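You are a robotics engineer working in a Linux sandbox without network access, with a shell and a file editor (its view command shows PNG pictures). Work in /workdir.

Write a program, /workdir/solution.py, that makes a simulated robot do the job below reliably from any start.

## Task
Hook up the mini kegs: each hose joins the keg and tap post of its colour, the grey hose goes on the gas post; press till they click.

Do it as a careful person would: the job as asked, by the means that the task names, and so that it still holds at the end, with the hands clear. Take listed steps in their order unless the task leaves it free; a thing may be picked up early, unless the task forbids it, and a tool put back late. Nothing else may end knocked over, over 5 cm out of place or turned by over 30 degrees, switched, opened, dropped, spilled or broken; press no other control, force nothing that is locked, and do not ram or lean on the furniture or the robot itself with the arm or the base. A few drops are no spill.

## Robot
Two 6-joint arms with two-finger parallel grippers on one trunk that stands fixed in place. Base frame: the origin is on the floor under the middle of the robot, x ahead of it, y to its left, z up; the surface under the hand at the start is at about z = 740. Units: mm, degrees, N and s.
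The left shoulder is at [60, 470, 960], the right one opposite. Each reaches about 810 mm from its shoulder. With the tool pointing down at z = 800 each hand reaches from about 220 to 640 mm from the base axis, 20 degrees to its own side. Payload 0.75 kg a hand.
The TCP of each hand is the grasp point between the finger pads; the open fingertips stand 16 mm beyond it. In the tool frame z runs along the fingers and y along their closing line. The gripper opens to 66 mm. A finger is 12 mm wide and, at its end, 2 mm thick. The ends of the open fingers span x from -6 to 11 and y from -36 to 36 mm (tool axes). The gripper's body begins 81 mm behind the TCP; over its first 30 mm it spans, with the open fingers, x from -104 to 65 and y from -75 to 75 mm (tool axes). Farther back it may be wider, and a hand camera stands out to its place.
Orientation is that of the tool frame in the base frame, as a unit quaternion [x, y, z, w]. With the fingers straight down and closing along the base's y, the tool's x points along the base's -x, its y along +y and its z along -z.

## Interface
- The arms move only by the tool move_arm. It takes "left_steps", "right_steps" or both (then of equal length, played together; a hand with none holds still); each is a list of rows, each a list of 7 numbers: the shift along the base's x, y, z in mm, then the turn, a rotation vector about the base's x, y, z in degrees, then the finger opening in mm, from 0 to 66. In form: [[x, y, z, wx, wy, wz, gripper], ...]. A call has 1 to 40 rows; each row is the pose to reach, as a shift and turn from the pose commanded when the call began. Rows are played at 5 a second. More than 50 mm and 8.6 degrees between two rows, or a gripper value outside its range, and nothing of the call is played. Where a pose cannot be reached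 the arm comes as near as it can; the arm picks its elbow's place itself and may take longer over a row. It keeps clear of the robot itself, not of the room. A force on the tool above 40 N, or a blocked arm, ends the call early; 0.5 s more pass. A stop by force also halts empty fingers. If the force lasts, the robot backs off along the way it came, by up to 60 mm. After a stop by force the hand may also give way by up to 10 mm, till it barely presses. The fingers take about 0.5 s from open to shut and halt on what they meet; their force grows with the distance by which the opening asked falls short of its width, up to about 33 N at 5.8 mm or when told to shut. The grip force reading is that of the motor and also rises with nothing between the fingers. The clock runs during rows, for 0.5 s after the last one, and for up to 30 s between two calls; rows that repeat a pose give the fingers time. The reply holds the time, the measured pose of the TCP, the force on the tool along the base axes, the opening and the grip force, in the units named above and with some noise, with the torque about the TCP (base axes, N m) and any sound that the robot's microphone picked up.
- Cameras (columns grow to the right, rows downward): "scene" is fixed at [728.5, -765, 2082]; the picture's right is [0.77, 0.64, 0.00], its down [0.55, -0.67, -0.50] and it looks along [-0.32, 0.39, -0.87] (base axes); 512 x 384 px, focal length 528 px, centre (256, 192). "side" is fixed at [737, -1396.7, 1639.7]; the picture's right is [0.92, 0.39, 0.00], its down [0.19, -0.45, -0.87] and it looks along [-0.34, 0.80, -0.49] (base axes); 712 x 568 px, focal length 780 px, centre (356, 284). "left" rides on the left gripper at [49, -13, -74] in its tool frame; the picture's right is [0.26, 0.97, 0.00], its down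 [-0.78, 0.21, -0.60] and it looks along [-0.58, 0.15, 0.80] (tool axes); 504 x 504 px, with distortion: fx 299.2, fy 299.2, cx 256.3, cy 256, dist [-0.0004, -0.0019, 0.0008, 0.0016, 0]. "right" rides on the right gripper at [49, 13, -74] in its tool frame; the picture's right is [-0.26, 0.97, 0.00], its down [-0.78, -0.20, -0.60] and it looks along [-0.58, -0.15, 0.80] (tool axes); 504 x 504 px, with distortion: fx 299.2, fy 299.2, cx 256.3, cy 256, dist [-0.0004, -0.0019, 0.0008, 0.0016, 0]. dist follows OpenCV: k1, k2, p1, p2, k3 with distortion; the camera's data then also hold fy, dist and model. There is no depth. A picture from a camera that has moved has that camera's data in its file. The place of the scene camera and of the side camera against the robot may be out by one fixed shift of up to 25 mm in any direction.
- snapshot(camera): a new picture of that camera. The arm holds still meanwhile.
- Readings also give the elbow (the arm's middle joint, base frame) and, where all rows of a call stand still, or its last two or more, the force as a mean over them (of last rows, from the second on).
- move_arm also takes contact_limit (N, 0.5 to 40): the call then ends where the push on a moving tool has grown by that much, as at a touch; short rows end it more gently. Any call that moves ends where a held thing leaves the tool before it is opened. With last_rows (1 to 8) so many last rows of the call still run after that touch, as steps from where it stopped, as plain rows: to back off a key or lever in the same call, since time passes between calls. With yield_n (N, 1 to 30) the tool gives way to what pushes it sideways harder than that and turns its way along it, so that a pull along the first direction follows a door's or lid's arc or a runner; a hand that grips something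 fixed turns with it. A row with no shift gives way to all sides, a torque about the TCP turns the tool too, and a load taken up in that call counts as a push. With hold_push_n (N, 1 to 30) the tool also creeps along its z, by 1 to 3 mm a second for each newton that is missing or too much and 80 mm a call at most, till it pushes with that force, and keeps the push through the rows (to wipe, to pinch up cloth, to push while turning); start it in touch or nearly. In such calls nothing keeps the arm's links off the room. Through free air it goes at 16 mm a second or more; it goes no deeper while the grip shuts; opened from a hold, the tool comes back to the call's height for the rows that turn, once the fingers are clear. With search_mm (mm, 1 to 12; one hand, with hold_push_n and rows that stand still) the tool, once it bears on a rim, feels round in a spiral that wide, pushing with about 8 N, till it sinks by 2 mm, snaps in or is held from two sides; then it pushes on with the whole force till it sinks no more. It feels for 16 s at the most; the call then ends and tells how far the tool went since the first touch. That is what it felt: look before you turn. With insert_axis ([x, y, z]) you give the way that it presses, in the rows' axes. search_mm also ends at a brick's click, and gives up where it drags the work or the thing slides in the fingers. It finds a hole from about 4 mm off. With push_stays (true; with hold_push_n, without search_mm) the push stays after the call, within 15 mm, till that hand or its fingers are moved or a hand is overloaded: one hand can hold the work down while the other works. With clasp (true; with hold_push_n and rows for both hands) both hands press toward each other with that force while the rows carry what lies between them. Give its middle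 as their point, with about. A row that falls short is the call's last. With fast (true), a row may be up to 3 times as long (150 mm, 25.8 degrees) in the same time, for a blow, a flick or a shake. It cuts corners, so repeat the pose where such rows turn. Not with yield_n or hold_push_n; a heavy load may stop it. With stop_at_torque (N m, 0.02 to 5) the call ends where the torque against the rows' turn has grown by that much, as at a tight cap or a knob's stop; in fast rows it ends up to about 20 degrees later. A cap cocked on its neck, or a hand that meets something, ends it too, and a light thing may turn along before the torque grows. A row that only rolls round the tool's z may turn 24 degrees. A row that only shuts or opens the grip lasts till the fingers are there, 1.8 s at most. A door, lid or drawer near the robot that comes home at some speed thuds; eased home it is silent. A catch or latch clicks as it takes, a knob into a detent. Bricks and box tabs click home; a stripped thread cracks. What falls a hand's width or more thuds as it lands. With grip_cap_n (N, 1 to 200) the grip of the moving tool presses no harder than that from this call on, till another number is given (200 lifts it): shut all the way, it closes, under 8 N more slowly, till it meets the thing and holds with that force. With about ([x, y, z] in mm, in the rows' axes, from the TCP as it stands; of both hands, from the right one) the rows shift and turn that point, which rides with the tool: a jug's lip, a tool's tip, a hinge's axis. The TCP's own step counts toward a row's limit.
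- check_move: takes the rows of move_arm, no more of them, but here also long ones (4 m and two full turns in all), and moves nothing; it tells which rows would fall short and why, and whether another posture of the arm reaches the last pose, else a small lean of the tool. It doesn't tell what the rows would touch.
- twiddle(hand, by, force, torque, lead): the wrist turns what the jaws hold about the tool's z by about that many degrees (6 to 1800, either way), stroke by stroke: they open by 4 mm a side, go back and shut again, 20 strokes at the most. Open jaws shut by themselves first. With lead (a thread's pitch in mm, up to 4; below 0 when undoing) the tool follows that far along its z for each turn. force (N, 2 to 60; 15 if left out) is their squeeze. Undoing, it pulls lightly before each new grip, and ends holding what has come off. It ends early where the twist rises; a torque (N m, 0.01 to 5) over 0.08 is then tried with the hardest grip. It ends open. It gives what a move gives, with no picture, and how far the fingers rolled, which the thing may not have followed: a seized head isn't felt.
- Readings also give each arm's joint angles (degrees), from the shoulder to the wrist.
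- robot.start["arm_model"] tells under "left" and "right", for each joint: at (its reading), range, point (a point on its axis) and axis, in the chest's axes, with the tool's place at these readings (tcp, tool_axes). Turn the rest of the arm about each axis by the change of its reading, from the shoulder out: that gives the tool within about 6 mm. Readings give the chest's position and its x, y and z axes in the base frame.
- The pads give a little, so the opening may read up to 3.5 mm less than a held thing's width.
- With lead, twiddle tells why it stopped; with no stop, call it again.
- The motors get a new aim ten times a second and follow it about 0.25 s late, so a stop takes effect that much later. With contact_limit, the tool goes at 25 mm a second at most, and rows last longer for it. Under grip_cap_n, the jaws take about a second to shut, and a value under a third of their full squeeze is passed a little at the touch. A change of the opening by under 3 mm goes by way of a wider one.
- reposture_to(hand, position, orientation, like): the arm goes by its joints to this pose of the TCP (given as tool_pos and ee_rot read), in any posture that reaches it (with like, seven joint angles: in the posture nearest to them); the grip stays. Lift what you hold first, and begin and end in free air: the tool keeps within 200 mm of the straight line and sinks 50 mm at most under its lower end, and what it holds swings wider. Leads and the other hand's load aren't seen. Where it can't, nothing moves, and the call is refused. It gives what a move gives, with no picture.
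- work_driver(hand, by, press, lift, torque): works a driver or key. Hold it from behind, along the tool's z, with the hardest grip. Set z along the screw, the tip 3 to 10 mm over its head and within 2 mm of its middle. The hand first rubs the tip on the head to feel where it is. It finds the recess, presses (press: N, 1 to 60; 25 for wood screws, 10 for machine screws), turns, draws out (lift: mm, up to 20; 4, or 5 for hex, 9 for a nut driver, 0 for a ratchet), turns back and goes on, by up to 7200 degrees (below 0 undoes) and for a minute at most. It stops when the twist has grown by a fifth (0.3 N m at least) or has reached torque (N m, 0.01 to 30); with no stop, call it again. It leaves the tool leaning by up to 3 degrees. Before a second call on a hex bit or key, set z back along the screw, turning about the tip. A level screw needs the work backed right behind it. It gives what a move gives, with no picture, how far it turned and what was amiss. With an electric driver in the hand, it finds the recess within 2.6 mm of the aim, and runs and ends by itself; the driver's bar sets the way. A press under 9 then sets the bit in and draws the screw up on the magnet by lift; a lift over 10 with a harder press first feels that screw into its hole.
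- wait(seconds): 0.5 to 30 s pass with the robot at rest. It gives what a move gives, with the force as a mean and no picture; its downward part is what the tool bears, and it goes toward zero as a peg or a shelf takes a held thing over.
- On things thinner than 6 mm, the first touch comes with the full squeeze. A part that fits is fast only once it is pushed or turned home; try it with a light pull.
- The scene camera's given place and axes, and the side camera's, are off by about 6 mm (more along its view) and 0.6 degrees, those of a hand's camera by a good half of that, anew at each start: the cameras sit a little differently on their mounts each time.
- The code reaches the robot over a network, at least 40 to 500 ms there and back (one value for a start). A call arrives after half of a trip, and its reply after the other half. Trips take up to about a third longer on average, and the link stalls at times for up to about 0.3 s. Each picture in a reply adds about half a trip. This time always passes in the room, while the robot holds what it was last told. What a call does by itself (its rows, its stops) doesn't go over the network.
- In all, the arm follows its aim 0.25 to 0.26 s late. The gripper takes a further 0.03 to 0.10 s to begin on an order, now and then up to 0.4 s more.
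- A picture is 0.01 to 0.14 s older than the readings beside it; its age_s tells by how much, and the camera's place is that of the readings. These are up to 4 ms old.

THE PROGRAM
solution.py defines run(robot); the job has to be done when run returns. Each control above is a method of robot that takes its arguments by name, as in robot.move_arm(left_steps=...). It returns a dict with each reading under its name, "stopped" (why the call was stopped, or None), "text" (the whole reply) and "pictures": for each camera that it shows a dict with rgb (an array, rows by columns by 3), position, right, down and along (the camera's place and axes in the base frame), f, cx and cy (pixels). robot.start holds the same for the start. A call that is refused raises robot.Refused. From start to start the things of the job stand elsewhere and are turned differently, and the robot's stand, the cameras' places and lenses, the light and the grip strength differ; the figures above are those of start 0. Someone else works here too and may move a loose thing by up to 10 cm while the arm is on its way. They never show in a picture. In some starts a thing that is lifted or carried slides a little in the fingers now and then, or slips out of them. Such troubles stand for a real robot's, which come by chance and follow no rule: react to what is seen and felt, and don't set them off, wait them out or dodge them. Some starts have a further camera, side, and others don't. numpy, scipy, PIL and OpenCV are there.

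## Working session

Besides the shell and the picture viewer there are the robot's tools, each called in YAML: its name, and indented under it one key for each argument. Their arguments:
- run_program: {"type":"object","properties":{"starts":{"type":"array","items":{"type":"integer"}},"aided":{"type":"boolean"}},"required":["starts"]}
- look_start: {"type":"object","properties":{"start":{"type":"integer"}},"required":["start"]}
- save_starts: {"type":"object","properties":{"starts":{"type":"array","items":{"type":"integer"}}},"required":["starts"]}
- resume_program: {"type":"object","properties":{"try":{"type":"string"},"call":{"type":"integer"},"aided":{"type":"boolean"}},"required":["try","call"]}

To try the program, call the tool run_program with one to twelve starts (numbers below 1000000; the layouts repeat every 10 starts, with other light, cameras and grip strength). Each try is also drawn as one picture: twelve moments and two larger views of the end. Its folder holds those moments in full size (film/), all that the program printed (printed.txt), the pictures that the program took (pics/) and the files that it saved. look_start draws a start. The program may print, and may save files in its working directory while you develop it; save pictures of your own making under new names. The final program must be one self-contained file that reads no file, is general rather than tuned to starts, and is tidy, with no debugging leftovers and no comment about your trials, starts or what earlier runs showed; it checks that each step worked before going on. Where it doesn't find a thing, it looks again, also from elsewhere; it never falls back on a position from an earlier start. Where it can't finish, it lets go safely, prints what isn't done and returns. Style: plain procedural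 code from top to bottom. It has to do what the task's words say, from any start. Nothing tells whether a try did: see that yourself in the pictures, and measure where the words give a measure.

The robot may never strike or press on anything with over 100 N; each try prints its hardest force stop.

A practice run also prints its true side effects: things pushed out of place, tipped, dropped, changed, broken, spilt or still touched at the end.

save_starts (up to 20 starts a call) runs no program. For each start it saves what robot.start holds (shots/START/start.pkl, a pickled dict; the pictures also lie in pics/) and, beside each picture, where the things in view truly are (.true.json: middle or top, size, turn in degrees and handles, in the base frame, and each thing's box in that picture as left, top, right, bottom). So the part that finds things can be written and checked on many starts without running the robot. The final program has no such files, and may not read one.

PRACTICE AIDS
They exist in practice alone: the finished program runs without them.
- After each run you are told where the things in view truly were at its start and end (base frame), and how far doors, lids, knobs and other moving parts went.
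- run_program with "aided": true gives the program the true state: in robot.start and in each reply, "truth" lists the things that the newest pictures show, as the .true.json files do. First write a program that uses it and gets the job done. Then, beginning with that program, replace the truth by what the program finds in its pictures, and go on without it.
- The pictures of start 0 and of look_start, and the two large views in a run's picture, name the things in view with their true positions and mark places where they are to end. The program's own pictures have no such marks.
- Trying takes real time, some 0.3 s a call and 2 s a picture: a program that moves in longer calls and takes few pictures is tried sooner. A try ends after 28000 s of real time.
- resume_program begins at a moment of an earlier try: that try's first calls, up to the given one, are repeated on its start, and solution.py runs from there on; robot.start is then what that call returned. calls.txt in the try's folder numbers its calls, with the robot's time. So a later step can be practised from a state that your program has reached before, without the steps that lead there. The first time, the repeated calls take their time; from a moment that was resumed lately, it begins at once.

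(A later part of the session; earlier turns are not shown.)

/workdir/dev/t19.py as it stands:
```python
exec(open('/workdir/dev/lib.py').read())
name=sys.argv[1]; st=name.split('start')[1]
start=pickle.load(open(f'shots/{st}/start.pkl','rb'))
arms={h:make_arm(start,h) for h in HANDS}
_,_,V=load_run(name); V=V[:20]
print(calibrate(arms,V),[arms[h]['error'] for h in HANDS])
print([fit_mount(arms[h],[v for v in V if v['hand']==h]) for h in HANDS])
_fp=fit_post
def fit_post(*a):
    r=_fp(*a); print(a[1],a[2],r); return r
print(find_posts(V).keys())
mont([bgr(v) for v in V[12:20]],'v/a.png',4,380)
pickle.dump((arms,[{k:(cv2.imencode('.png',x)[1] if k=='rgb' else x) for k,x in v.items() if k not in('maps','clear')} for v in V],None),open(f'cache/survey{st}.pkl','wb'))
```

```bash
cd /workdir; for s in 123 124; do echo == $s; cut -c1-190 runs/021_start$s/dbg.txt | grep -v -E "refit|  post |grip 2[23]"; done
```

```text
== 123
  45  stock 3.9s [17, 18, 19] red[315 340 761] t0 b175 m0.61; red[ 463 -213  763] t3 b115 m0.43; yel[312 176 763] t1 b-121 m0.58; yel[ 304 -382  762] t1 b-51 m0.56; blu[357 284 762] t1 b-15 
  45 ready 35s {'kr': [537, -48, 917], 'kb': [539, 212, 918], 'ky': [538, 82, 917], 'tr': [534, -178, 823], 'tb': [532, -248, 823], 'ty': [531, -318, 823], 'tg': [529, -388, 823]}
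  90  stock 2.6s [20, 21, 22] red[ 463 -213  763] t2 b115 m0.44; yel[ 305 -382  763] t1 b-51 m0.48; blu[ 447 -259  761] t1 b-88 m0.46; gre[ 451 -310  763] t5 b146 m0.26 | old 3
  90 JOB 2.0s (('tap', 'grey'), 'right', (23, 0, 180, 0), 'STAND', '3.8', 'gre[ 451 -310  763] t5 b146 m0.26')
 110   hand #24 open23.1 pad[ 0.3  0.2 23.6] lean0 roll0.4 q0.82
 114   hand #25 open23.1 pad[ 0.1 -0.1 24. ] lean1 roll0.6 q0.75
 121   put down gre[ 396 -446  762] t0 b-178 m0.00
 135  stock 2.6s [26, 27, 28] red[315 341 762] t1 b176 m0.61; yel[313 177 762] t1 b-121 m0.58; blu[358 285 761] t0 b-16 m0.59 | old 4
 135 JOB 0.5s (('keg', 'blue'), 'left', (24, 15, 180, 0), '', '0.5', 'blu[358 285 761] t0 b-16 m0.59')
 161   hand #30 open23.2 pad[ 0.1  0.  21.7] lean15 roll-0.5 q0.80
 165     ! ['left'] row 10 (left hand): the held thing left the tool None [389.3 265.  862.2] 0.1
 165   travel FAILED [ 549.9  212.5 1007.7] [389.3 265.  862.2]
 185  stock 3.0s [31, 32, 33] red[ 463 -213  762] t1 b116 m0.47; yel[ 303 -382  761] t2 b-54 m0.50; blu[ 445 -248  761] t1 b-88 m0.48 | old 4
 205  stock 2.3s [34, 35, 36] red[315 340 763] t1 b175 m0.63; red[ 463 -213  762] t1 b116 m0.47; yel[313 177 762] t1 b-121 m0.58; yel[ 303 -382  761] t2 b-54 m0.50; blu[382 301 765] t51 b-22
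 205 JOB 0.9s (('keg', 'blue'), 'left', (25, 30, 0, 0), '', '0.6', 'blu[382 301 765] t51 b-22 m0.42')
 222   hand #38 open23.1 pad[ 0.2 -0.1 25.4] lean30 roll-0.2 q0.96
 228   hand #39 open23.1 pad[ 0.1 -0.  25.5] lean30 roll-0.2 q0.92
 241   PRESS True [-1.1  0.2  3.6]16 [-1.1  0.3 -0.8]19 n8
 261  stock 2.0s [40, 41, 42] red[ 463 -214  761] t1 b118 m0.46; yel[ 304 -382  762] t1 b-52 m0.56; blu[ 443 -247  761] t1 b-88 m0.46 | old 3
 261 JOB 0.2s (('tap', 'blue'), 'right', (24, 15, 165, 0), '', '0.4', 'blu[ 443 -247  761] t1 b-88 m0.46')
 281   hand #44 open23.4 pad[ 1.1  0.1 23.8] lean16 roll0.4 q0.89
 288   hand #45 open23.4 pad[ 0.9  0.5 24.4] lean23 roll-0.5 q0.94
 303   PRESS True [ 2.3 -1.   2. ]20 [ 1.1 -0.9 -5.1]18 n8
 321  stock 2.3s [46, 47, 48] red[316 331 762] t0 b-143 m0.63; yel[312 179 765] t1 b-120 m0.43 | old 3
 321 JOB 0.8s (('keg', 'red'), 'left', (25, 45, 15, 0), '', '1.8', 'red[316 331 762] t0 b-143 m0.63')
 342   hand #50 open23.2 pad[ 1.  -0.3 24.8] lean45 roll0.8 q0.98
 350   hand #51 open23.2 pad[ 1.1 -0.1 24.9] lean45 roll0.6 q0.88
 371   PRESS True [-1.2  1.  -1. ]25 [-0.9  0.9 -4.5]31 n10
 391  stock 1.8s [52, 53, 54] red[ 482 -215  766] t38 b89 m0.56; yel[ 304 -382  761] t1 b-54 m0.48 | old 2
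 411  stock 1.4s [55, 56, 57] red[ 482 -215  766] t38 b89 m0.56; yel[313 177 761] t0 b-121 m0.61; yel[ 304 -382  761] t1 b-54 m0.48 | old 1
 411 JOB 1.3s (('keg', 'yellow'), 'left', (25, 30, 180, 12), '', '1.0', 'yel[313 177 761] t0 b-121 m0.61')
 424   hand #59 open23.1 pad[-0.  -0.1 24.4] lean29 roll-0.2 q0.79
 430   hand #60 open23.1 pad[ 0.2 -0.2 24.3] lean28 roll-0.1 q0.80
 446   PRESS True [1.5 0.3 4.1]22 [ 0.1  0.1 -3.7]18 n8
 465  stock 1.2s [61, 62, 63] red[ 482 -215  766] t38 b90 m0.57; yel[ 313 -338  761] t2 b-43 m0.46 | old 1
 465 JOB 0.6s (('tap', 'red'), 'right', (7, 90, 0, 0), '', '6.1', 'red[ 482 -215  766] t38 b90 m0.57')
 478   grip 28.7
 480   hand #65 open28.7 pad[-0.5 -0.   5.6] lean90 roll0.0 q0.84
 484   hand #66 open28.7 pad[-0.2 -0.   5.6] lean91 roll-0.0 q0.96
 500   PRESS False [ 1.6 -1.3 13.5]6 [2.3 0.1 5.2]18 [ 2.8 -0.   3.7]31 [3.1 0.  3.5]29 [ 3.  -0.2  3.4]29 n11
 503   hand #67 open28.6 pad[ 0.2 -0.   4.8] lean91 roll-0.1 q1.00
 524   PRESS False [ 0.1 -0.8 14.9]4 [ 2.4 -0.1  5.4]16 [ 2.7 -0.1  4.3]28 [ 2.9 -0.   3.9]34 [3.  0.1 3.8]34 n12
 526   hand #68 open28.6 pad[ 0.6 -0.   4.7] lean91 roll-0.1 q1.00
 543   PRESS False [ 1.5 -0.1 13.5]5 [2.4 0.3 5.7]16 [2.7 0.1 4.9]29 [2.8 0.2 4.9]32 [2.7 0.1 4.8]30 n11
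 545   hand #69 open28.6 pad[0.9 0.1 4.7] lean91 roll-0.1 q1.00
 562   PRESS False [ 0.7  0.2 15. ]5 [ 2.7 -0.5  5.6]16 [ 3.3 -0.3  4.5]30 [ 3.5 -0.2  4.4]28 [ 3.2 -0.3  4.2]30 n11
 578   hand #70 open28.6 pad[1.  0.  4.7] lean91 roll-0.1 q0.96
 588   put down red[ 398 -199  755] t90 b-66 m0.00
 597  stock 1.0s [71, 72, 73] red[ 388 -192  755] t95 b66 m0.64; yel[ 314 -337  763] t0 b-41 m0.54 | old 1
 597 JOB 0.1s (('tap', 'red'), 'right', (25, 58, 0, 0), '', '1.8', 'red[ 388 -192  755] t95 b66 m0.64')
 609   grip 35.2
 613   take FAILED
 633  stock 1.0s [75, 76, 77] red[ 391 -208  755] t95 b43 m0.67; yel[ 314 -336  763] t2 b-40 m0.55 | old 1
 633 JOB 0.3s (('tap', 'red'), 'right', (7, 90, 0, 0), '', '5.2', 'red[ 391 -208  755] t95 b43 m0.67')
 654   grip 29.2
 656   hand #79 open29.2 pad[-1.8  0.   7.5] lean89 roll0.1 q1.00
 666   hand #80 open29.2 pad[-2.1  0.   7.6] lean89 roll0.2 q1.00
 684   PRESS False [ 0.8 -0.2 13.2]4 [ 1.6 -0.1  3.8]18 [ 2.1 -0.2  2.6]26 [ 2.4 -0.4  1.8]33 [ 2.9 -0.2  1.1]33 n12
 686   hand #81 open29.4 pad[-1.2 -0.1  5.4] lean89 roll0.2 q1.00
 702   PRESS False [ 1.2 -0.  12.3]4 [ 1.9 -0.1  5.2]18 [2.4 0.1 4. ]28 [ 3.9 -0.3  2.6]26 [ 3.9 -0.5  2.4]25 n11
 705   hand #82 open29.4 pad[ 0.1 -0.3  3.3] lean90 roll0.2 q1.00
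 721   PRESS False [ 0.9 -0.4 13.8]6 [ 2.2 -0.5  6.6]17 [ 3.  -0.2  5.3]27 [ 4.1 -0.4  3.4]30 [ 4.2 -0.7  2.9]32 n12
 724   hand #83 open28.8 pad[1.8 0.3 1.5] lean90 roll-0.8 q1.00
 741   PRESS False [ 1.4  0.1 14.1]6 [3.7 0.2 7.1]18 [4.6 0.3 5.4]27 [5.8 0.3 2.3]24 [ 6.   0.4 -0.1]31 n12
 757   hand #84 open28.4 pad[ 5.8  0.5 -1.9] lean89 roll-2.1 q1.00
 764   put down red[ 383 -264  755] t90 b108 m0.00
 774  stock 1.0s [85, 86, 87] red[ 374 -266  754] t95 b61 m0.64; yel[ 315 -335  762] t1 b-34 m0.55 | old 1
 774 JOB 0.5s (('tap', 'yellow'), 'right', (24, 15, 180, 0), '', '0.3', 'yel[ 315 -335  762] t1 b-34 m0.55')
 786   hand #89 open23.1 pad[ 1.1  0.2 24.2] lean15 roll-0.1 q0.70
 793   hand #90 open22.8 pad[ 1.6  0.3 25. ] lean15 roll-0.2 q0.84
 808   PRESS True [ 1.9 -0.5  0.7]17 [ 0.5 -0.5 -4. ]18 n8
 823  stock 0.6s [91, 92, 93] red[ 374 -266  754] t95 b61 m0.66 | old 1
 823 JOB 0.2s (('tap', 'red'), 'right', (7, 90, 0, 0), '', '4.8', 'red[ 374 -266  754] t95 b61 m0.66')
 839   grip 28.7
 840   hand #95 open28.7 pad[-1.2  0.   8.6] lean90 roll-0.1 q1.00
 852   hand #96 open28.3 pad[-1.6 -0.3 12.5] lean94 roll0.7 q1.00
 864   PRESS True [ 2.4 -0.5  1.3]21 [ 2.3 -0.3 -3.8]21 n8
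 873     ! ['right'] None pop [ 420.6 -364.1  975.2] 66.0
 876     ! ['right'] row 5 (right hand): the arm was blocked None [ 351.5 -379.9  989.6] 66.0
 877   travel FAILED [ 287.4 -480.2  972.8] [ 380.  -376.5 1015.4]
 879     ! ['right'] row 5 (right hand):  50 N  None [ 344.7 -427.8  977.7] 66.0
 881   travel FAILED [ 319.9 -479.5  969.3] [ 360.9 -413.2 1023. ]
 886  stock 0.5s [97, 98, 99] gre[ 395 -446  761] t1 b-178 m0.32 | old 0
 886 JOB 0.1s (('tap', 'grey'), 'right', (23, 0, 180, 0), '', '0.0', 'gre[ 395 -446  761] t1 b-178 m0.32')
 902   hand #101 open23.2 pad[ 3.2  0.3 18.1] lean-2 roll1.2 q0.86
 906   hand #102 open23.2 pad[ 3.1  0.6 18.2] lean-2 roll0.8 q0.95
 918   PRESS True [0.2 0.3 3.2]19 [-0.1  0.4 -0.8]21 n7
 924 END real 1664s pics 103 seated 7
== 124
  43  stock 2.6s [17, 18, 19] red[370 147 763] t1 b-82 m0.61; red[ 369 -416  762] t0 b156 m0.58; yel[456 -51 762] t1 b72 m0.66; yel[ 273 -471  761] t1 b-11 m0.66; blu[428  81 762] t1 b-129 m
  43 ready 34s {'kr': [537, -141, 918], 'kb': [539, 119, 919], 'ky': [538, -11, 918], 'tr': [537, -271, 823], 'tb': [537, -341, 823], 'ty': [537, -411, 823], 'tg': [537, -481, 823]}
  88  stock 2.7s [20, 21, 22] red[ 369 -416  761] t1 b156 m0.52; yel[ 272 -471  761] t1 b-8 m0.47; blu[ 427 -481  762] t1 b118 m0.54; gre[ 462 -395  762] t2 b120 m0.25 | old 3
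  88 JOB 1.9s (('tap', 'grey'), 'right', (24, 15, 195, 0), 'STAND', '4.3', 'gre[ 462 -395  762] t2 b120 m0.25')
 105   hand #24 open23.1 pad[-0.4 -0.1 22.5] lean15 roll0.4 q0.88
 111   hand #25 open23.1 pad[ 0.1 -0.3 22.4] lean14 roll0.7 q0.86
 119   put down gre[ 407 -560  763] t0 b-160 m0.00
 130  stock 2.5s [26, 27, 28] red[ 369 -415  761] t0 b157 m0.61; yel[ 272 -470  761] t0 b-8 m0.48; blu[ 427 -480  761] t0 b117 m0.60; gre[ 406 -559  763] t2 b-152 m0.37 | old 3
 130 JOB 0.7s (('tap', 'yellow'), 'right', (24, -20, 0, 0), '', '0.7', 'yel[ 272 -470  761] t0 b-8 m0.48')
 148   hand #30 open23.1 pad[ 0.3 -0.1 24.6] lean-20 roll0.6 q0.98
 155   hand #31 open23.2 pad[-0.5 -0.5 24.6] lean-18 roll0.7 q0.88
 170   PRESS True [1.6 0.3 2.6]22 [ 0.3  0.4 -2.2]20 n8
 182  stock 1.9s [32, 33] yel[455 -53 763] t1 b89 m0.62; blu[427  82 762] t0 b-130 m0.49 | old 4
 182 JOB 1.1s (('keg', 'yellow'), 'right', (9, 45, 285, 0), '', '4.1', 'yel[455 -53 763] t1 b89 m0.62')
 201   grip 28.9
 202   hand #35 open28.9 pad[ 0.8 -0.  10.7] lean45 roll0.3 q0.75
 208   hand #36 open28.9 pad[ 0.7 -0.2 10.9] lean46 roll0.0 q0.98
 222   PRESS True [1.5 0.2 2.9]14 [ 1.2 -0.1 -3.9]18 n8
 239  stock 1.4s [37, 38, 39] red[ 401 -394  763] t124 b146 m0.30; blu[ 427 -480  761] t0 b120 m0.60; gre[ 407 -559  762] t1 b-152 m0.40 | old 2
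 239 JOB 0.1s (('tap', 'blue'), 'right', (23, 0, 180, 0), '', '0.0', 'blu[ 427 -480  761] t0 b120 m0.60')
 255   take FAILED
 265  stock 1.6s [41, 42, 43] red[ 365 -400  766] t110 b67 m0.23; blu[ 419 -483  761] t2 b121 m0.60; gre[ 407 -559  762] t1 b-152 m0.39 | old 2
 265 JOB 0.2s (('tap', 'blue'), 'right', (23, 0, 345, 0), '', '0.4', 'blu[ 419 -483  761] t2 b121 m0.60')
 281   hand #45 open23.6 pad[ 1.9  0.1 18.6] lean-3 roll0.5 q0.93
 286   hand #46 open23.6 pad[ 1.9  0.2 18.4] lean-3 roll0.5 q0.94
 298   PRESS True [ 2.4 -1.1  4. ]19 [ 1.9 -1.1 -0.4]18 n7
 319  stock 1.4s [47, 48, 49] red[371 147 761] t0 b-84 m0.60; blu[428  81 761] t0 b-131 m0.52 | old 2
 319 JOB 0.2s (('keg', 'blue'), 'left', (25, 30, 165, 0), '', '0.4', 'blu[428  81 761] t0 b-131 m0.52')
 333   hand #51 open23.4 pad[-0.6 -0.2 23.9] lean30 roll0.0 q0.89
 338   hand #52 open23.4 pad[-0.5 -0.2 23.9] lean29 roll-0.1 q0.77
 355   PRESS True [-1.2  0.4 -2.4]28 [-1.3  0.7 -3.6]29 n11
 370  stock 1.3s [53, 54, 55] red[408 152 754] t96 b-78 m0.69 | old 2
 386  stock 1.3s [56, 57, 58] red[ 371 -404  754] t95 b-92 m0.45; red[408 152 754] t96 b-78 m0.69; gre[ 407 -559  762] t1 b-153 m0.42 | old 0
 386 JOB 0.7s (('tap', 'red'), 'right', (7, 90, 0, 0), '', '5.1', 'red[ 371 -404  754] t95 b-92 m0.45')
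 397   grip 29.2
 398   hand #60 open29.2 pad[ 0.9 -0.3  5.8] lean90 roll0.2 q1.00
 406   hand #61 open29.2 pad[ 0.9 -0.4  5.9] lean90 roll0.3 q0.93
 421   PRESS True [ 1.6 -0.5 -1.1]19 [ 1.8 -0.8 -2.9]24 n8
 427     ! ['right'] row 3 (right hand):  40 N  None [ 478.9 -268.5  859.3] 45.3
 429   travel FAILED [ 320. -440. 1020.] [ 484.5 -267.2  869.5]
 445  stock 0.6s [62, 63, 64] red[412 137 753] t96 b-70 m0.61 | old 1
 445 JOB 0.4s (('keg', 'red'), 'left', (7, -90, 165, 0), 'STAND', '12.5', 'red[412 137 753] t96 b-70 m0.61')
 448     ! ['right'] row 3 (right hand):  40 N  None [ 484.  -266.6  870.3] 45.5
 450     ! ['right'] row 6 (right hand):  40 N  None [ 483.1 -268.5  874.3] 45.7
 450   travel FAILED [ 320. -440. 1020.] [ 483.1 -268.5  874.3]
 474   grip 29.4
 475   hand #66 open29.4 pad[-0.5  0.3 10. ] lean-87 roll-2.8 q0.97
 481   hand #67 open29.4 pad[-0.6  0.4  9.9] lean-87 roll-2.9 q0.97
 489   put down red[384  82 755] t90 b60 m0.00
 491     ! ['right'] row 4 (right hand):  40 N  None [ 479.9 -271.1  879.3] 45.6
 493   travel FAILED [ 320. -440. 1020.] [ 492.8 -256.5  921.4]
 505  stock 0.9s [68, 69, 70] red[374  83 754] t95 b162 m0.61 | old 1
 505 JOB 0.3s (('keg', 'red'), 'right', (7, -90, 165, 0), '', '6.3', 'red[374  83 754] t95 b162 m0.61')
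 523   grip 28.7
 526     ! ['right'] row 4 (right hand): the held thing left the tool None [382.5  64.1 808.7] 0.2
 529   take FAILED
 551  stock 0.7s [72, 73, 74] red[371  76 754] t95 b164 m0.61 | old 1
 551 JOB 0.3s (('keg', 'red'), 'right', (7, 90, 345, 0), '', '5.0', 'red[371  76 754] t95 b164 m0.61')
 570   settle off [-1.9 -1.4 -1. ] (1.5, 1.2)
 571   grip 28.8
 573   hand #76 open28.8 pad[-0.3 -0.3  6.9] lean90 roll0.3 q1.00
 584   hand #77 open28.8 pad[-0.5 -0.4  7. ] lean90 roll0.4 q1.00
 596   PRESS True [ 1.5 -0.3  4.1]14 [ 1.5 -0.7 -0.9]16 n7
 612  stock 0.5s [78, 79, 80] gre[ 407 -560  761] t0 b-154 m0.39 | old 0
 612 JOB 0.1s (('tap', 'grey'), 'right', (23, 0, 180, 0), '', '0.0', 'gre[ 407 -560  761] t0 b-154 m0.39')
 628   hand #82 open23.0 pad[-0.2  0.5 22.5] lean-1 roll0.6 q0.72
 631   hand #83 open23.0 pad[ 1.8  0.8 17.2] lean-4 roll0.2 q0.93
 644   PRESS False [-0.4  0.5 15.3]7 [ 3.7 -0.5 10.1]26 [ 3.6 -0.5  9.4]35 [ 3.2 -0.5  9.2]29 n10
 648   hand #84 open23.2 pad[ 1.5  1.  16.4] lean-3 roll-0.1 q0.72
 660   PRESS True [1.  0.5 7.5]23 [0.5 0.7 2. ]26 n8
 667 END real 1046s pics 85 seated 7
```

save_starts:
  starts: [129]

```text
shots/129: start.pkl, pics/000_scene.true.json, pics/000_right.true.json, pics/000_left.true.json, pics/000_side.true.json
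```

View /workdir/runs/021_start124/film.png

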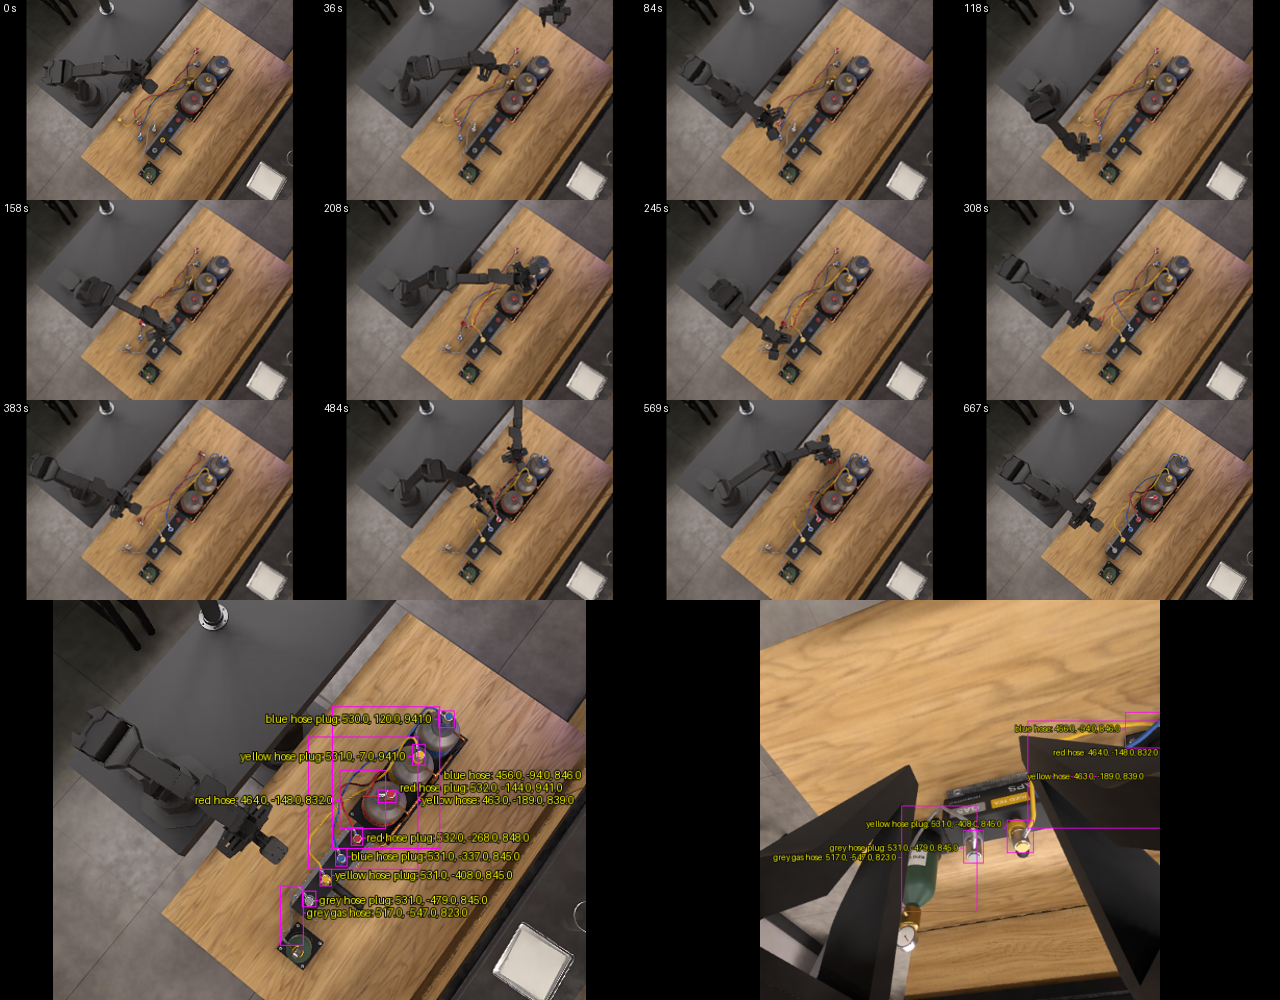

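```bash
cd /workdir; python dev/t19.py 021_start129 2>&1 | cut -c1-250
```

```text
True [array([ 0.3,  0.2, -0.2, -0.6,  0.5, -0.6, -0.1,  0.1,  0.1, -0. ,  1.6,  5.6]), array([-0.2,  0.1, -0. , -0.2,  1.4,  0.1, -0.2, -0.1,  0.1,  0.6, -0.1,  2.5])]
[array([ 0. ,  0. ,  0. ,  0. ,  0. ,  0. , -0.2, -0.1,  0.1, -0.3,  1.7,  5.7]), array([ 0. ,  0. ,  0. ,  0. ,  0. ,  0. , -0.2, -0.1,  0.1,  0.6, -0.1,  2.4])]
red [532.5  57.5 914. ] (array([532.1,  58.7, 918.1]), np.float64(0.934640522875817))
blue [532.5 317.5 914. ] (array([532.3, 318.4, 919. ]), np.float64(0.9090909090909091))
yellow [532.5 190.  914. ] (array([532.2, 188.9, 918.7]), np.float64(0.6238095238095238))
red [532.5 -70.  818. ] (array([532.2, -71.3, 821.7]), np.float64(0.8819188191881919))
blue [ 545.  -312.5  810. ] (array([ 546. , -312.9,  810.8]), np.float64(0.28205128205128205))
blue [ 515.  -312.5  810. ] (array([ 515.3, -313.3,  810.9]), np.float64(0.46382978723404256))
yellow [ 530.  -212.5  818. ] (array([ 530.9, -211.7,  822.1]), np.float64(0.7974683544303798))
grey [535.  -72.5 830. ] (array([538. , -71.9, 831.7]), np.float64(0.2996389891696751))
grey [540.   77.5 838. ] (array([534.8,  78.2, 839.2]), np.float64(0.12653061224489795))
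grey [530.  25. 830.] (array([527.8,  25.5, 832.1]), np.float64(0.1574468085106383))
grey [540. 155. 830.] (array([539.6, 155.2, 831. ]), np.float64(0.1469387755102041))
dict_keys([('keg', 'red'), ('keg', 'blue'), ('keg', 'yellow'), ('tap', 'red'), ('tap', 'blue'), ('tap', 'yellow')])
```

View /workdir/v/a.png

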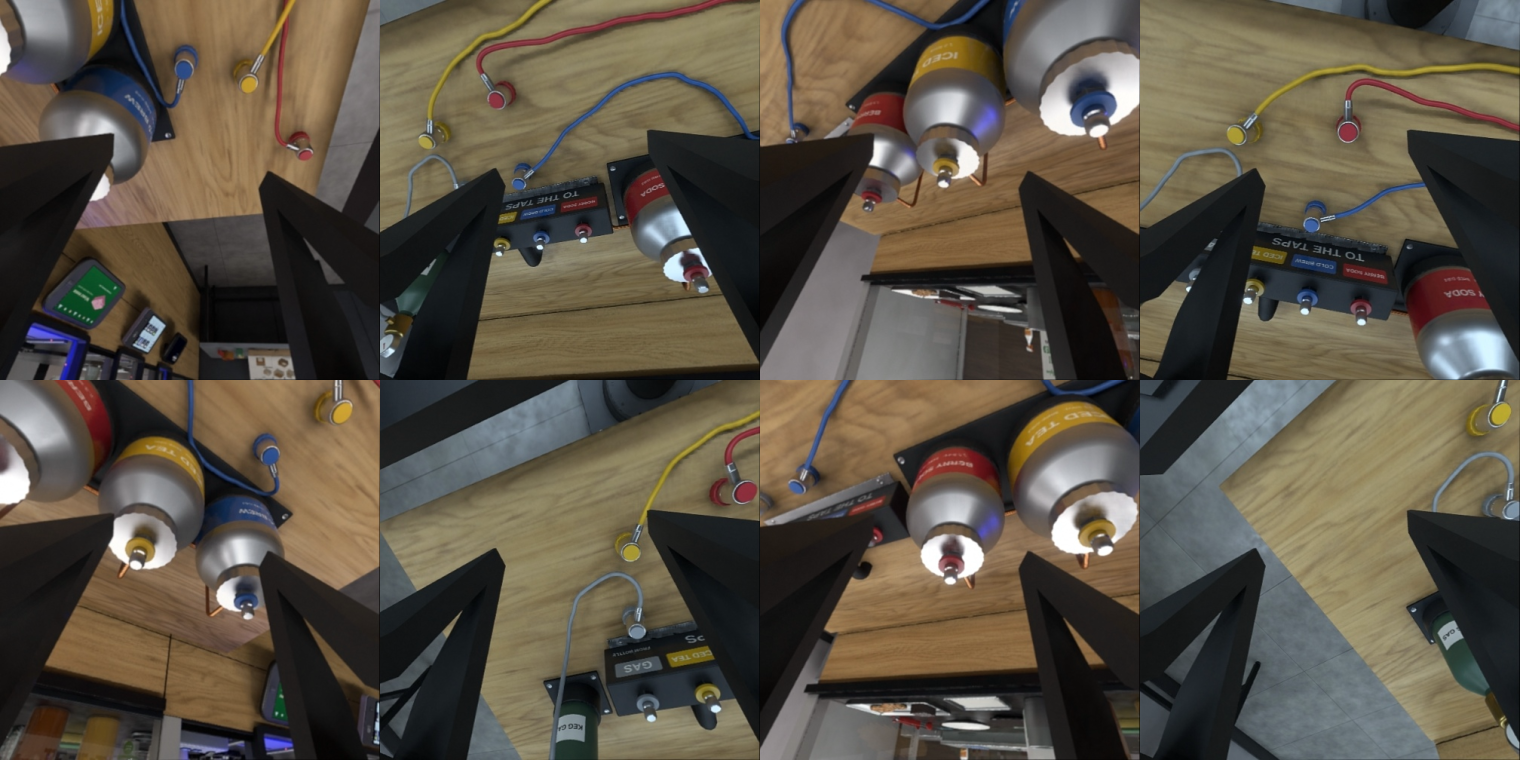

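```bash
cd /workdir; for s in 125 126; do echo == $s; cut -c1-170 runs/021_start$s/dbg.txt | grep -v -E "refit|  post |grip 2[23]|hand #.*open2[23].*q0.[6-9]"; done
```

```text
== 125
  42  stock 3.1s [17, 18, 19] red[ 408 -284  761] t1 b-135 m0.64; red[367 246 762] t1 b-4 m0.60; yel[ 304 -378  763] t1 b160 m0.57; yel[309 181 762] t1 b-63 m0.48; blu[35
  42 ready 34s {'kr': [537, -42, 916], 'kb': [536, 219, 917], 'ky': [535, 89, 917], 'tr': [533, -173, 822], 'tb': [532, -243, 822], 'ty': [531, -312, 821], 'tg': [529, -3
  87  stock 1.7s [20, 21, 22] yel[ 305 -378  763] t0 b159 m0.46; gre[ 415 -396  760] t1 b8 m0.29 | old 5
  87 JOB 2.3s (('tap', 'grey'), 'right', (23, 0, 345, 0), 'STAND', '3.7', 'gre[ 415 -396  760] t1 b8 m0.29')
 118   put down gre[ 400 -443  763] t0 b-178 m0.00
 138  stock 2.8s [26, 27, 28] red[367 246 761] t1 b-4 m0.60; yel[309 182 762] t1 b-64 m0.65; blu[353 289 761] t1 b11 m0.57 | old 4
 138 JOB 1.2s (('keg', 'blue'), 'left', (25, 30, 195, 12), '', '1.8', 'blu[353 289 761] t1 b11 m0.57')
 158   grip 24.3
 182   PRESS True [-0.2  0.6  3.6]19 [-0.3  0.5 -0.8]20 n8
 200  stock 2.4s [32, 33, 34] red[ 408 -285  761] t1 b-136 m0.56; yel[ 304 -379  763] t0 b160 m0.52; blu[ 448 -179  760] t1 b85 m0.49 | old 3
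 200 JOB 0.4s (('tap', 'blue'), 'right', (24, 15, 345, 0), '', '0.4', 'blu[ 448 -179  760] t1 b85 m0.49')
 220   take FAILED
 235  stock 2.2s [36, 37, 38] red[ 408 -285  762] t1 b-134 m0.53; blu[ 431 -177  762] t1 b74 m0.46 | old 4
 235 JOB 0.3s (('tap', 'blue'), 'right', (23, 0, 195, 0), '', '0.3', 'blu[ 431 -177  762] t1 b74 m0.46')
 266   PRESS True [ 0.7  0.3 -3. ]13 [ 1.   0.6 -5.1]18 n8
 282  stock 1.6s [42, 43, 44] red[ 409 -284  762] t2 b-136 m0.49; yel[ 304 -379  763] t1 b159 m0.46; gre[ 387 -445  760] t2 b63 m0.34 | old 2
 282 JOB 1.2s (('tap', 'red'), 'right', (23, 0, 195, 0), '', '0.5', 'red[ 409 -284  762] t2 b-136 m0.49')
 300   take FAILED
 316  stock 2.3s [46, 47, 48] red[368 247 761] t1 b-13 m0.59; yel[309 181 761] t0 b-64 m0.60 | old 3
 336  stock 1.5s [49, 50, 51] red[ 390 -301  764] t46 b-138 m0.38; red[368 247 761] t1 b-13 m0.59; yel[309 181 761] t0 b-64 m0.60; gre[ 386 -444  762] t5 b58 m0.39 | old 
 336 JOB 0.4s (('tap', 'red'), 'right', (25, 30, 345, 0), '', '1.3', 'red[ 390 -301  764] t46 b-138 m0.38')
 376   PRESS True [ 1.8 -0.3  3.2]18 [ 1.6 -0.6 -0.5]17 n7
 390  stock 1.8s [55, 56, 57] yel[ 303 -379  763] t1 b159 m0.45 | old 3
 390 JOB 0.4s (('tap', 'yellow'), 'right', (23, 0, 180, 0), '', '0.4', 'yel[ 303 -379  763] t1 b159 m0.45')
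 422   PRESS True [ 0.8 -0.3  5.3]17 [ 0.6 -0.2  0.8]22 n7
 441  stock 0.8s [61, 62, 63] red[368 248 761] t1 b-19 m0.60; yel[310 181 762] t1 b-68 m0.58 | old 1
 441 JOB 0.2s (('keg', 'yellow'), 'left', (25, 30, 180, 0), '', '0.6', 'yel[310 181 762] t1 b-68 m0.58')
 460   hand #66 open23.3 pad[-1.2  0.7 25.4] lean27 roll-0.3 q0.52
 479   PRESS False [-1.1  0.  13.3]0 [-1.   1.1  8.2]5 [-1.9  1.5  5.5]14 [-3.9  1.9 -0. ]22 [-4.5  1.9 -1.1]23 [-4.8  2.1 -1.6]25 n14
 483   hand #67 open23.2 None
 496     ! ['left'] row 2 (left hand):  40 N  None [532.2  88.4 965.3] 23.2
 498   PRESS False [-0.9 -0.  15.8]1 [ 0.9 -0.8 12.3]19 [ 0.8 -0.7 12.2]28 [ 0.6 -0.4 12.1]29 [ 0.2 -0.7 12.2]2 n11
 500   hand #68 open23.2 pad[-7.2  0.9 21.6] lean23 roll-0.1 q0.51
 518   PRESS False [-0.3  1.2 13.3]-0 [-1.3  1.2  7.6]4 [-4.3  1.7  4.8]12 [-5.6  2.2  2.5]29 [-6.1  2.3  2.3]29 [-10.2   3.2   0. ]24 n13
 523   hand #69 open20.4 pad[-8.   0.9 20.3] lean23 roll0.1 q0.44
 539   PRESS False [-0.9  0.1 14.8]2 [-0.3 -0.3 14.6]14 [-1.7  0.7 14.1]23 [-2.2  1.1 13.9]26 [ -8.1   9.5 -18.6]11 n12
 547     ! ['left'] None thud [402.6 183.8 983.2] 65.9
 554  stock 0.8s [70, 71, 72] red[368 247 761] t1 b-20 m0.61 | old 2
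 554 JOB 2.1s (('keg', 'red'), 'left', (25, 45, 30, 0), '', '2.7', 'red[368 247 761] t1 b-20 m0.61')
 597   PRESS True [-0.3 -0.2  4. ]18 [-0.8  1.1 -0.8]22 n8
 600 JOB 0.9s None
 648  stock 3.3s [93, 94, 95] gre[ 387 -444  762] t4 b61 m0.33 | old 0
 648 SEARCHED
 648 JOB 0.2s (('tap', 'grey'), 'right', (23, 0, 195, 0), '', '0.2', 'gre[ 387 -444  762] t4 b61 m0.33')
 670   take FAILED
 717  stock 2.6s [114, 115, 116] gre[ 374 -443  762] t3 b40 m0.29 | old 0
 717 SEARCHED
 717 JOB 0.2s (('tap', 'grey'), 'right', (24, 15, 180, 0), '', '0.5', 'gre[ 374 -443  762] t3 b40 m0.29')
 762   PRESS False [ 1.9  0.9 15.1]3 [ 3.1 -1.6  1.6]12 [ 2.5 -1.4 -3.3]18 [ 1.1 -1.2 -8. ]24 [ 0.8 -1.2 -8.9]30 [ 0.9 -1.1 -9.2]31 [ 0.4 -1.  -9.4]28 n15
 763     ! ['right'] row 5 (right hand):  40 N  None [ 526.3 -380.7  859.6] 23.2
 763   settle off [ 1.4  0.4 41.8] (5, 12)
 772     ! ['left', 'right'] None thud [ 328.3   20.2 1005.2] 66.1 [ 429.7 -436.5 1002.7] 66.2
 810  stock 2.4s [137, 138, 139] gre[ 455 -455  764] t7 b76 m0.33 | old 0
 810 SEARCHED
 810 JOB 0.1s (('tap', 'grey'), 'right', (23, 0, 195, 0), '', '0.2', 'gre[ 455 -455  764] t7 b76 m0.33')
 821   take FAILED
 869  stock 2.5s [158, 159, 160] gre[ 455 -456  763] t8 b76 m0.33 | old 0
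 869 SEARCHED
 869 JOB 0.2s (('tap', 'grey'), 'right', (23, 0, 345, 0), '', '0.4', 'gre[ 455 -456  763] t8 b76 m0.33')
 892     ! ['right'] row 8 (right hand): the held thing left the tool None [ 481.2 -425.5  881.1] 0.2
 892   travel FAILED [ 523.  -370.6  911.7] [ 481.2 -425.5  881.1]
 939  stock 3.2s [180, 181, 182]  | old 0
 939 SEARCHED
 939 JOB 0.0s None
 946 END real 1330s pics 183 seated 5
== 126
  38  stock 4.1s [17, 18, 19] red[403 380 762] t0 b29 m0.65; red[ 424 -124  761] t1 b-132 m0.62; yel[304 287 762] t1 b136 m0.61; yel[ 363 -245  762] t1 b172 m0.58; blu[ 4
  38 ready 35s {'kr': [533, 68, 918], 'kb': [530, 328, 919], 'ky': [532, 198, 918], 'tr': [536, -62, 823], 'tb': [537, -132, 823], 'ty': [538, -201, 823], 'tg': [540, -27
  81  stock 2.3s [20, 21, 22] yel[ 363 -244  763] t1 b171 m0.58; blu[ 430 -270  762] t1 b78 m0.52 | old 5
  81 JOB 2.5s (('tap', 'blue'), 'right', (24, 15, 180, 0), '', '0.3', 'blu[ 430 -270  762] t1 b78 m0.52')
 115   PRESS True [ 2.3 -0.6  4.9]20 [ 0.6 -0.8 -2.4]21 n8
 138  stock 2.0s [26, 27, 28] red[403 378 762] t1 b25 m0.55; yel[303 287 762] t1 b135 m0.52; blu[422 285 762] t0 b137 m0.51 | old 3
 138 JOB 1.4s (('keg', 'blue'), 'left', (24, 15, 195, 0), '', '0.9', 'blu[422 285 762] t0 b137 m0.51')
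 170   PRESS True [-0.1  0.2  2.6]19 [-0.3  0.1 -1.6]19 n8
 184  stock 1.5s [32, 33, 34] red[405 378 762] t1 b32 m0.60; yel[305 288 763] t1 b94 m0.48 | old 3
 184 JOB 1.5s (('keg', 'red'), 'left', (25, 30, 15, 0), '', '1.2', 'red[405 378 762] t1 b32 m0.60')
 217     ! ['left'] row 1 (left hand):  40 N  None [532.5  71.1 950.9] 23.0
 220   PRESS False [ 1.   0.  11.1]0 [1.3 0.1 3.4]13 [1.  0.9 2.1]21 [-0.2  2.9 -4.5]27 [-0.4  3.  -4.2]-1 n11
 238   PRESS False [-0.9  0.6 14.2]0 [0.3 1.4 7.2]4 [-1.   2.8  4.9]17 [-1.   3.4  4.6]17 [-1.2  3.5  4.6]16 n12
 251     ! ['left'] row 2 (left hand):  40 N  None [531.6  71.9 954.7] 23.5
 253   PRESS False [ 0.6  0.9 11.3]-3 [1.8 0.7 4.3]12 [1.5 1.  3.9]17 [1.3 1.1 3.7]-2 n9
 270   PRESS False [ 0.6  1.6 12. ]-0 [0.7 0.8 8.1]7 [-1.   2.7  5.8]17 [-1.5  4.7  3.4]27 [-1.6  5.5  3. ]24 [-1.9  5.9  2.6]24 n13
 287   put down red[337 127 764] t0 b147 m0.00
 310  stock 2.6s [42, 43, 44] red[336 130 761] t0 b154 m0.49; yel[303 288 761] t1 b136 m0.61 | old 3
 310 JOB 2.4s (('keg', 'red'), 'left', (25, 30, 15, 0), '', '1.2', 'red[336 130 761] t0 b154 m0.49')
 357     ! ['left'] row 1 (left hand):  40 N  None [533.8  68.5 954.6] 23.2
 359   PRESS False [ 1.   0.5 12.1]1 [1.  1.5 8.8]7 [0.3 3.  4.8]12 [0.1 2.9 3.6]24 [0.1 3.6 0.5]25 [-0.2  3.5  0.7]-2 n13
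 379   PRESS True [ 0.9  1.2 -0.2]20 [ 1.1  1.1 -1.6]29 n10
 398  stock 1.9s [49, 50, 51] red[466 -72 780] t28 b-128 m0.41; yel[ 363 -244  763] t1 b172 m0.63; gre[ 306 -247  764] t5 b177 m0.19 | old 1
 398 JOB 1.7s (('tap', 'grey'), 'right', (23, 0, 180, 0), 'STAND', '3.6', 'gre[ 306 -247  764] t5 b177 m0.19')
 416   hand #54 open23.0 pad[-1.3  0.3 23.1] lean-0 roll-0.5 q0.45
 423   put down gre[ 411 -332  763] t0 b-166 m0.00
 431  stock 1.4s [55, 56] red[464 -69 774] t29 b-121 m0.27; yel[ 362 -244  763] t1 b171 m0.63 | old 2
 431 JOB 0.6s (('tap', 'red'), 'right', (24, 15, 180, 0), '', '1.7', 'red[464 -69 774] t29 b-121 m0.27')
 450   settle off [-17.2  10.4  -3.7] (3, 4)
 452     ! ['right'] row 3 (right hand): the arm was blocked None [433.3 -70.8 794.9] 22.7
 452   settle off [-24.3   9.7 -12.1] (3, 1.5)
 456   put down red[431 -73 774] t3 b-147 m0.00
 462  stock 0.8s [60, 61] red[459 -69 767] t35 b-111 m0.42 | old 3
 462 JOB 0.6s (('tap', 'red'), 'right', (25, 30, 345, 0), '', '1.0', 'red[459 -69 767] t35 b-111 m0.42')
 487   hand #63 open23.1 pad[-7.1 -0.  22.7] lean24 roll-0.2 q1.00
 500     ! ['right'] row 1 (right hand): the arm was blocked None [523.6 -65.1 887.1] 22.9
 500   settle off [ 8.5 -9.5 -1.5] (1.0, 4)
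 506   settle off [ 4.4 -5.7 -2.2] (1.0, 4)
 519   PRESS False [-1.5  6.2 18.2]10 [ 2.1  8.4 17.4]23 n6
 539   PRESS False [-0.9  4.7 18.3]6 [-0.4  7.4  8.7]19 [-1.2  7.1  5.3]29 [-1.   7.1  5. ]26 [-1.4  7.   5. ]26 n11
 544   travel FAILED [358.  -67.  836.2] [ 410.4 -103.   849.6]
 547   put down red[399 -98 837] t4 b179 m0.00
 549     ! ['right'] row 7 (right hand):  40 N  None [ 411.3 -120.2  924. ] 65.9
 550   travel FAILED [ 418.4 -156.3  993.8] [ 417.  -117.4  928.8]
 551     ! ['right'] row 5 (right hand):  40 N  None [ 409.8 -116.2  930.1] 65.9
 553   travel FAILED [ 406.6 -128.5  984.5] [ 432.5 -122.6  961. ]
 554     ! ['right'] row 4 (right hand):  40 N  None [ 413.8 -111.6  937.5] 65.9
 556   travel FAILED [ 395.7 -103.2  975.6] [ 433.5 -121.7  968.4]
 557     ! ['right'] row 3 (right hand):  40 N  None [ 409.8 -110.4  943.2] 65.9
 559   travel FAILED [284.8 -67.8 970.2] [ 432.9 -119.9  974.3]
 560     ! ['right'] row 3 (right hand):  40 N  None [ 416.5 -110.7  946.2] 65.9
 562   travel FAILED [317.6 -69.3 967.3] [ 425.5 -112.9 1009. ]
 573  stock 1.2s [68, 69] red[ 382 -118  752] t92 b57 m0.58 | old 3
 573 JOB 0.3s (('tap', 'red'), 'right', (7, 70, 0, 0), '', '4.4', 'red[ 382 -118  752] t92 b57 m0.58')
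 593   grip 28.6
 595   hand #71 open28.5 pad[ 1.4 -0.3  7.1] lean62 roll-0.9 q0.80
 603   hand #72 open28.5 pad[ 1.8 -0.3  7.2] lean61 roll-0.7 q0.95
 618   PRESS True [ 2.6 -1.5  4.3]23 [ 2.9 -1.7  0.5]26 n8
 636  stock 0.9s [73, 74, 75] yel[304 287 763] t1 b136 m0.57 | old 2
 636 JOB 0.4s (('keg', 'yellow'), 'left', (24, -20, 195, 0), '', '1.0', 'yel[304 287 763] t1 b136 m0.57')
 670   PRESS True [-0.2 -0.8  3.1]19 [-0.6 -0.6 -0.7]17 n8
 688  stock 0.5s [79, 80, 81] yel[ 359 -246  762] t1 b136 m0.59; gre[ 411 -323  762] t4 b-124 m0.21 | old 0
 688 JOB 0.1s (('tap', 'yellow'), 'right', (23, 0, 180, 0), '', '0.1', 'yel[ 359 -246  762] t1 b136 m0.59')
 714   PRESS True [ 1.1 -0.7  3.6]15 [ 0.6 -0.9 -0.9]18 n7
 726  stock 0.6s [85, 86, 87] gre[ 412 -322  761] t3 b-125 m0.19 | old 0
 726 JOB 0.1s (('tap', 'grey'), 'right', (23, 0, 180, 0), '', '0.0', 'gre[ 412 -322  761] t3 b-125 m0.19')
 740   hand #89 open23.0 pad[-0.5  0.4 22.9] lean-2 roll0.2 q0.56
 744   hand #90 open23.0 pad[-0.8  0.7 22.8] lean-3 roll0.3 q0.46
 757   PRESS True [1.2 0.1 0.9]17 [ 0.8  0.1 -3.1]21 n8
 763 END real 1409s pics 91 seated 7
```

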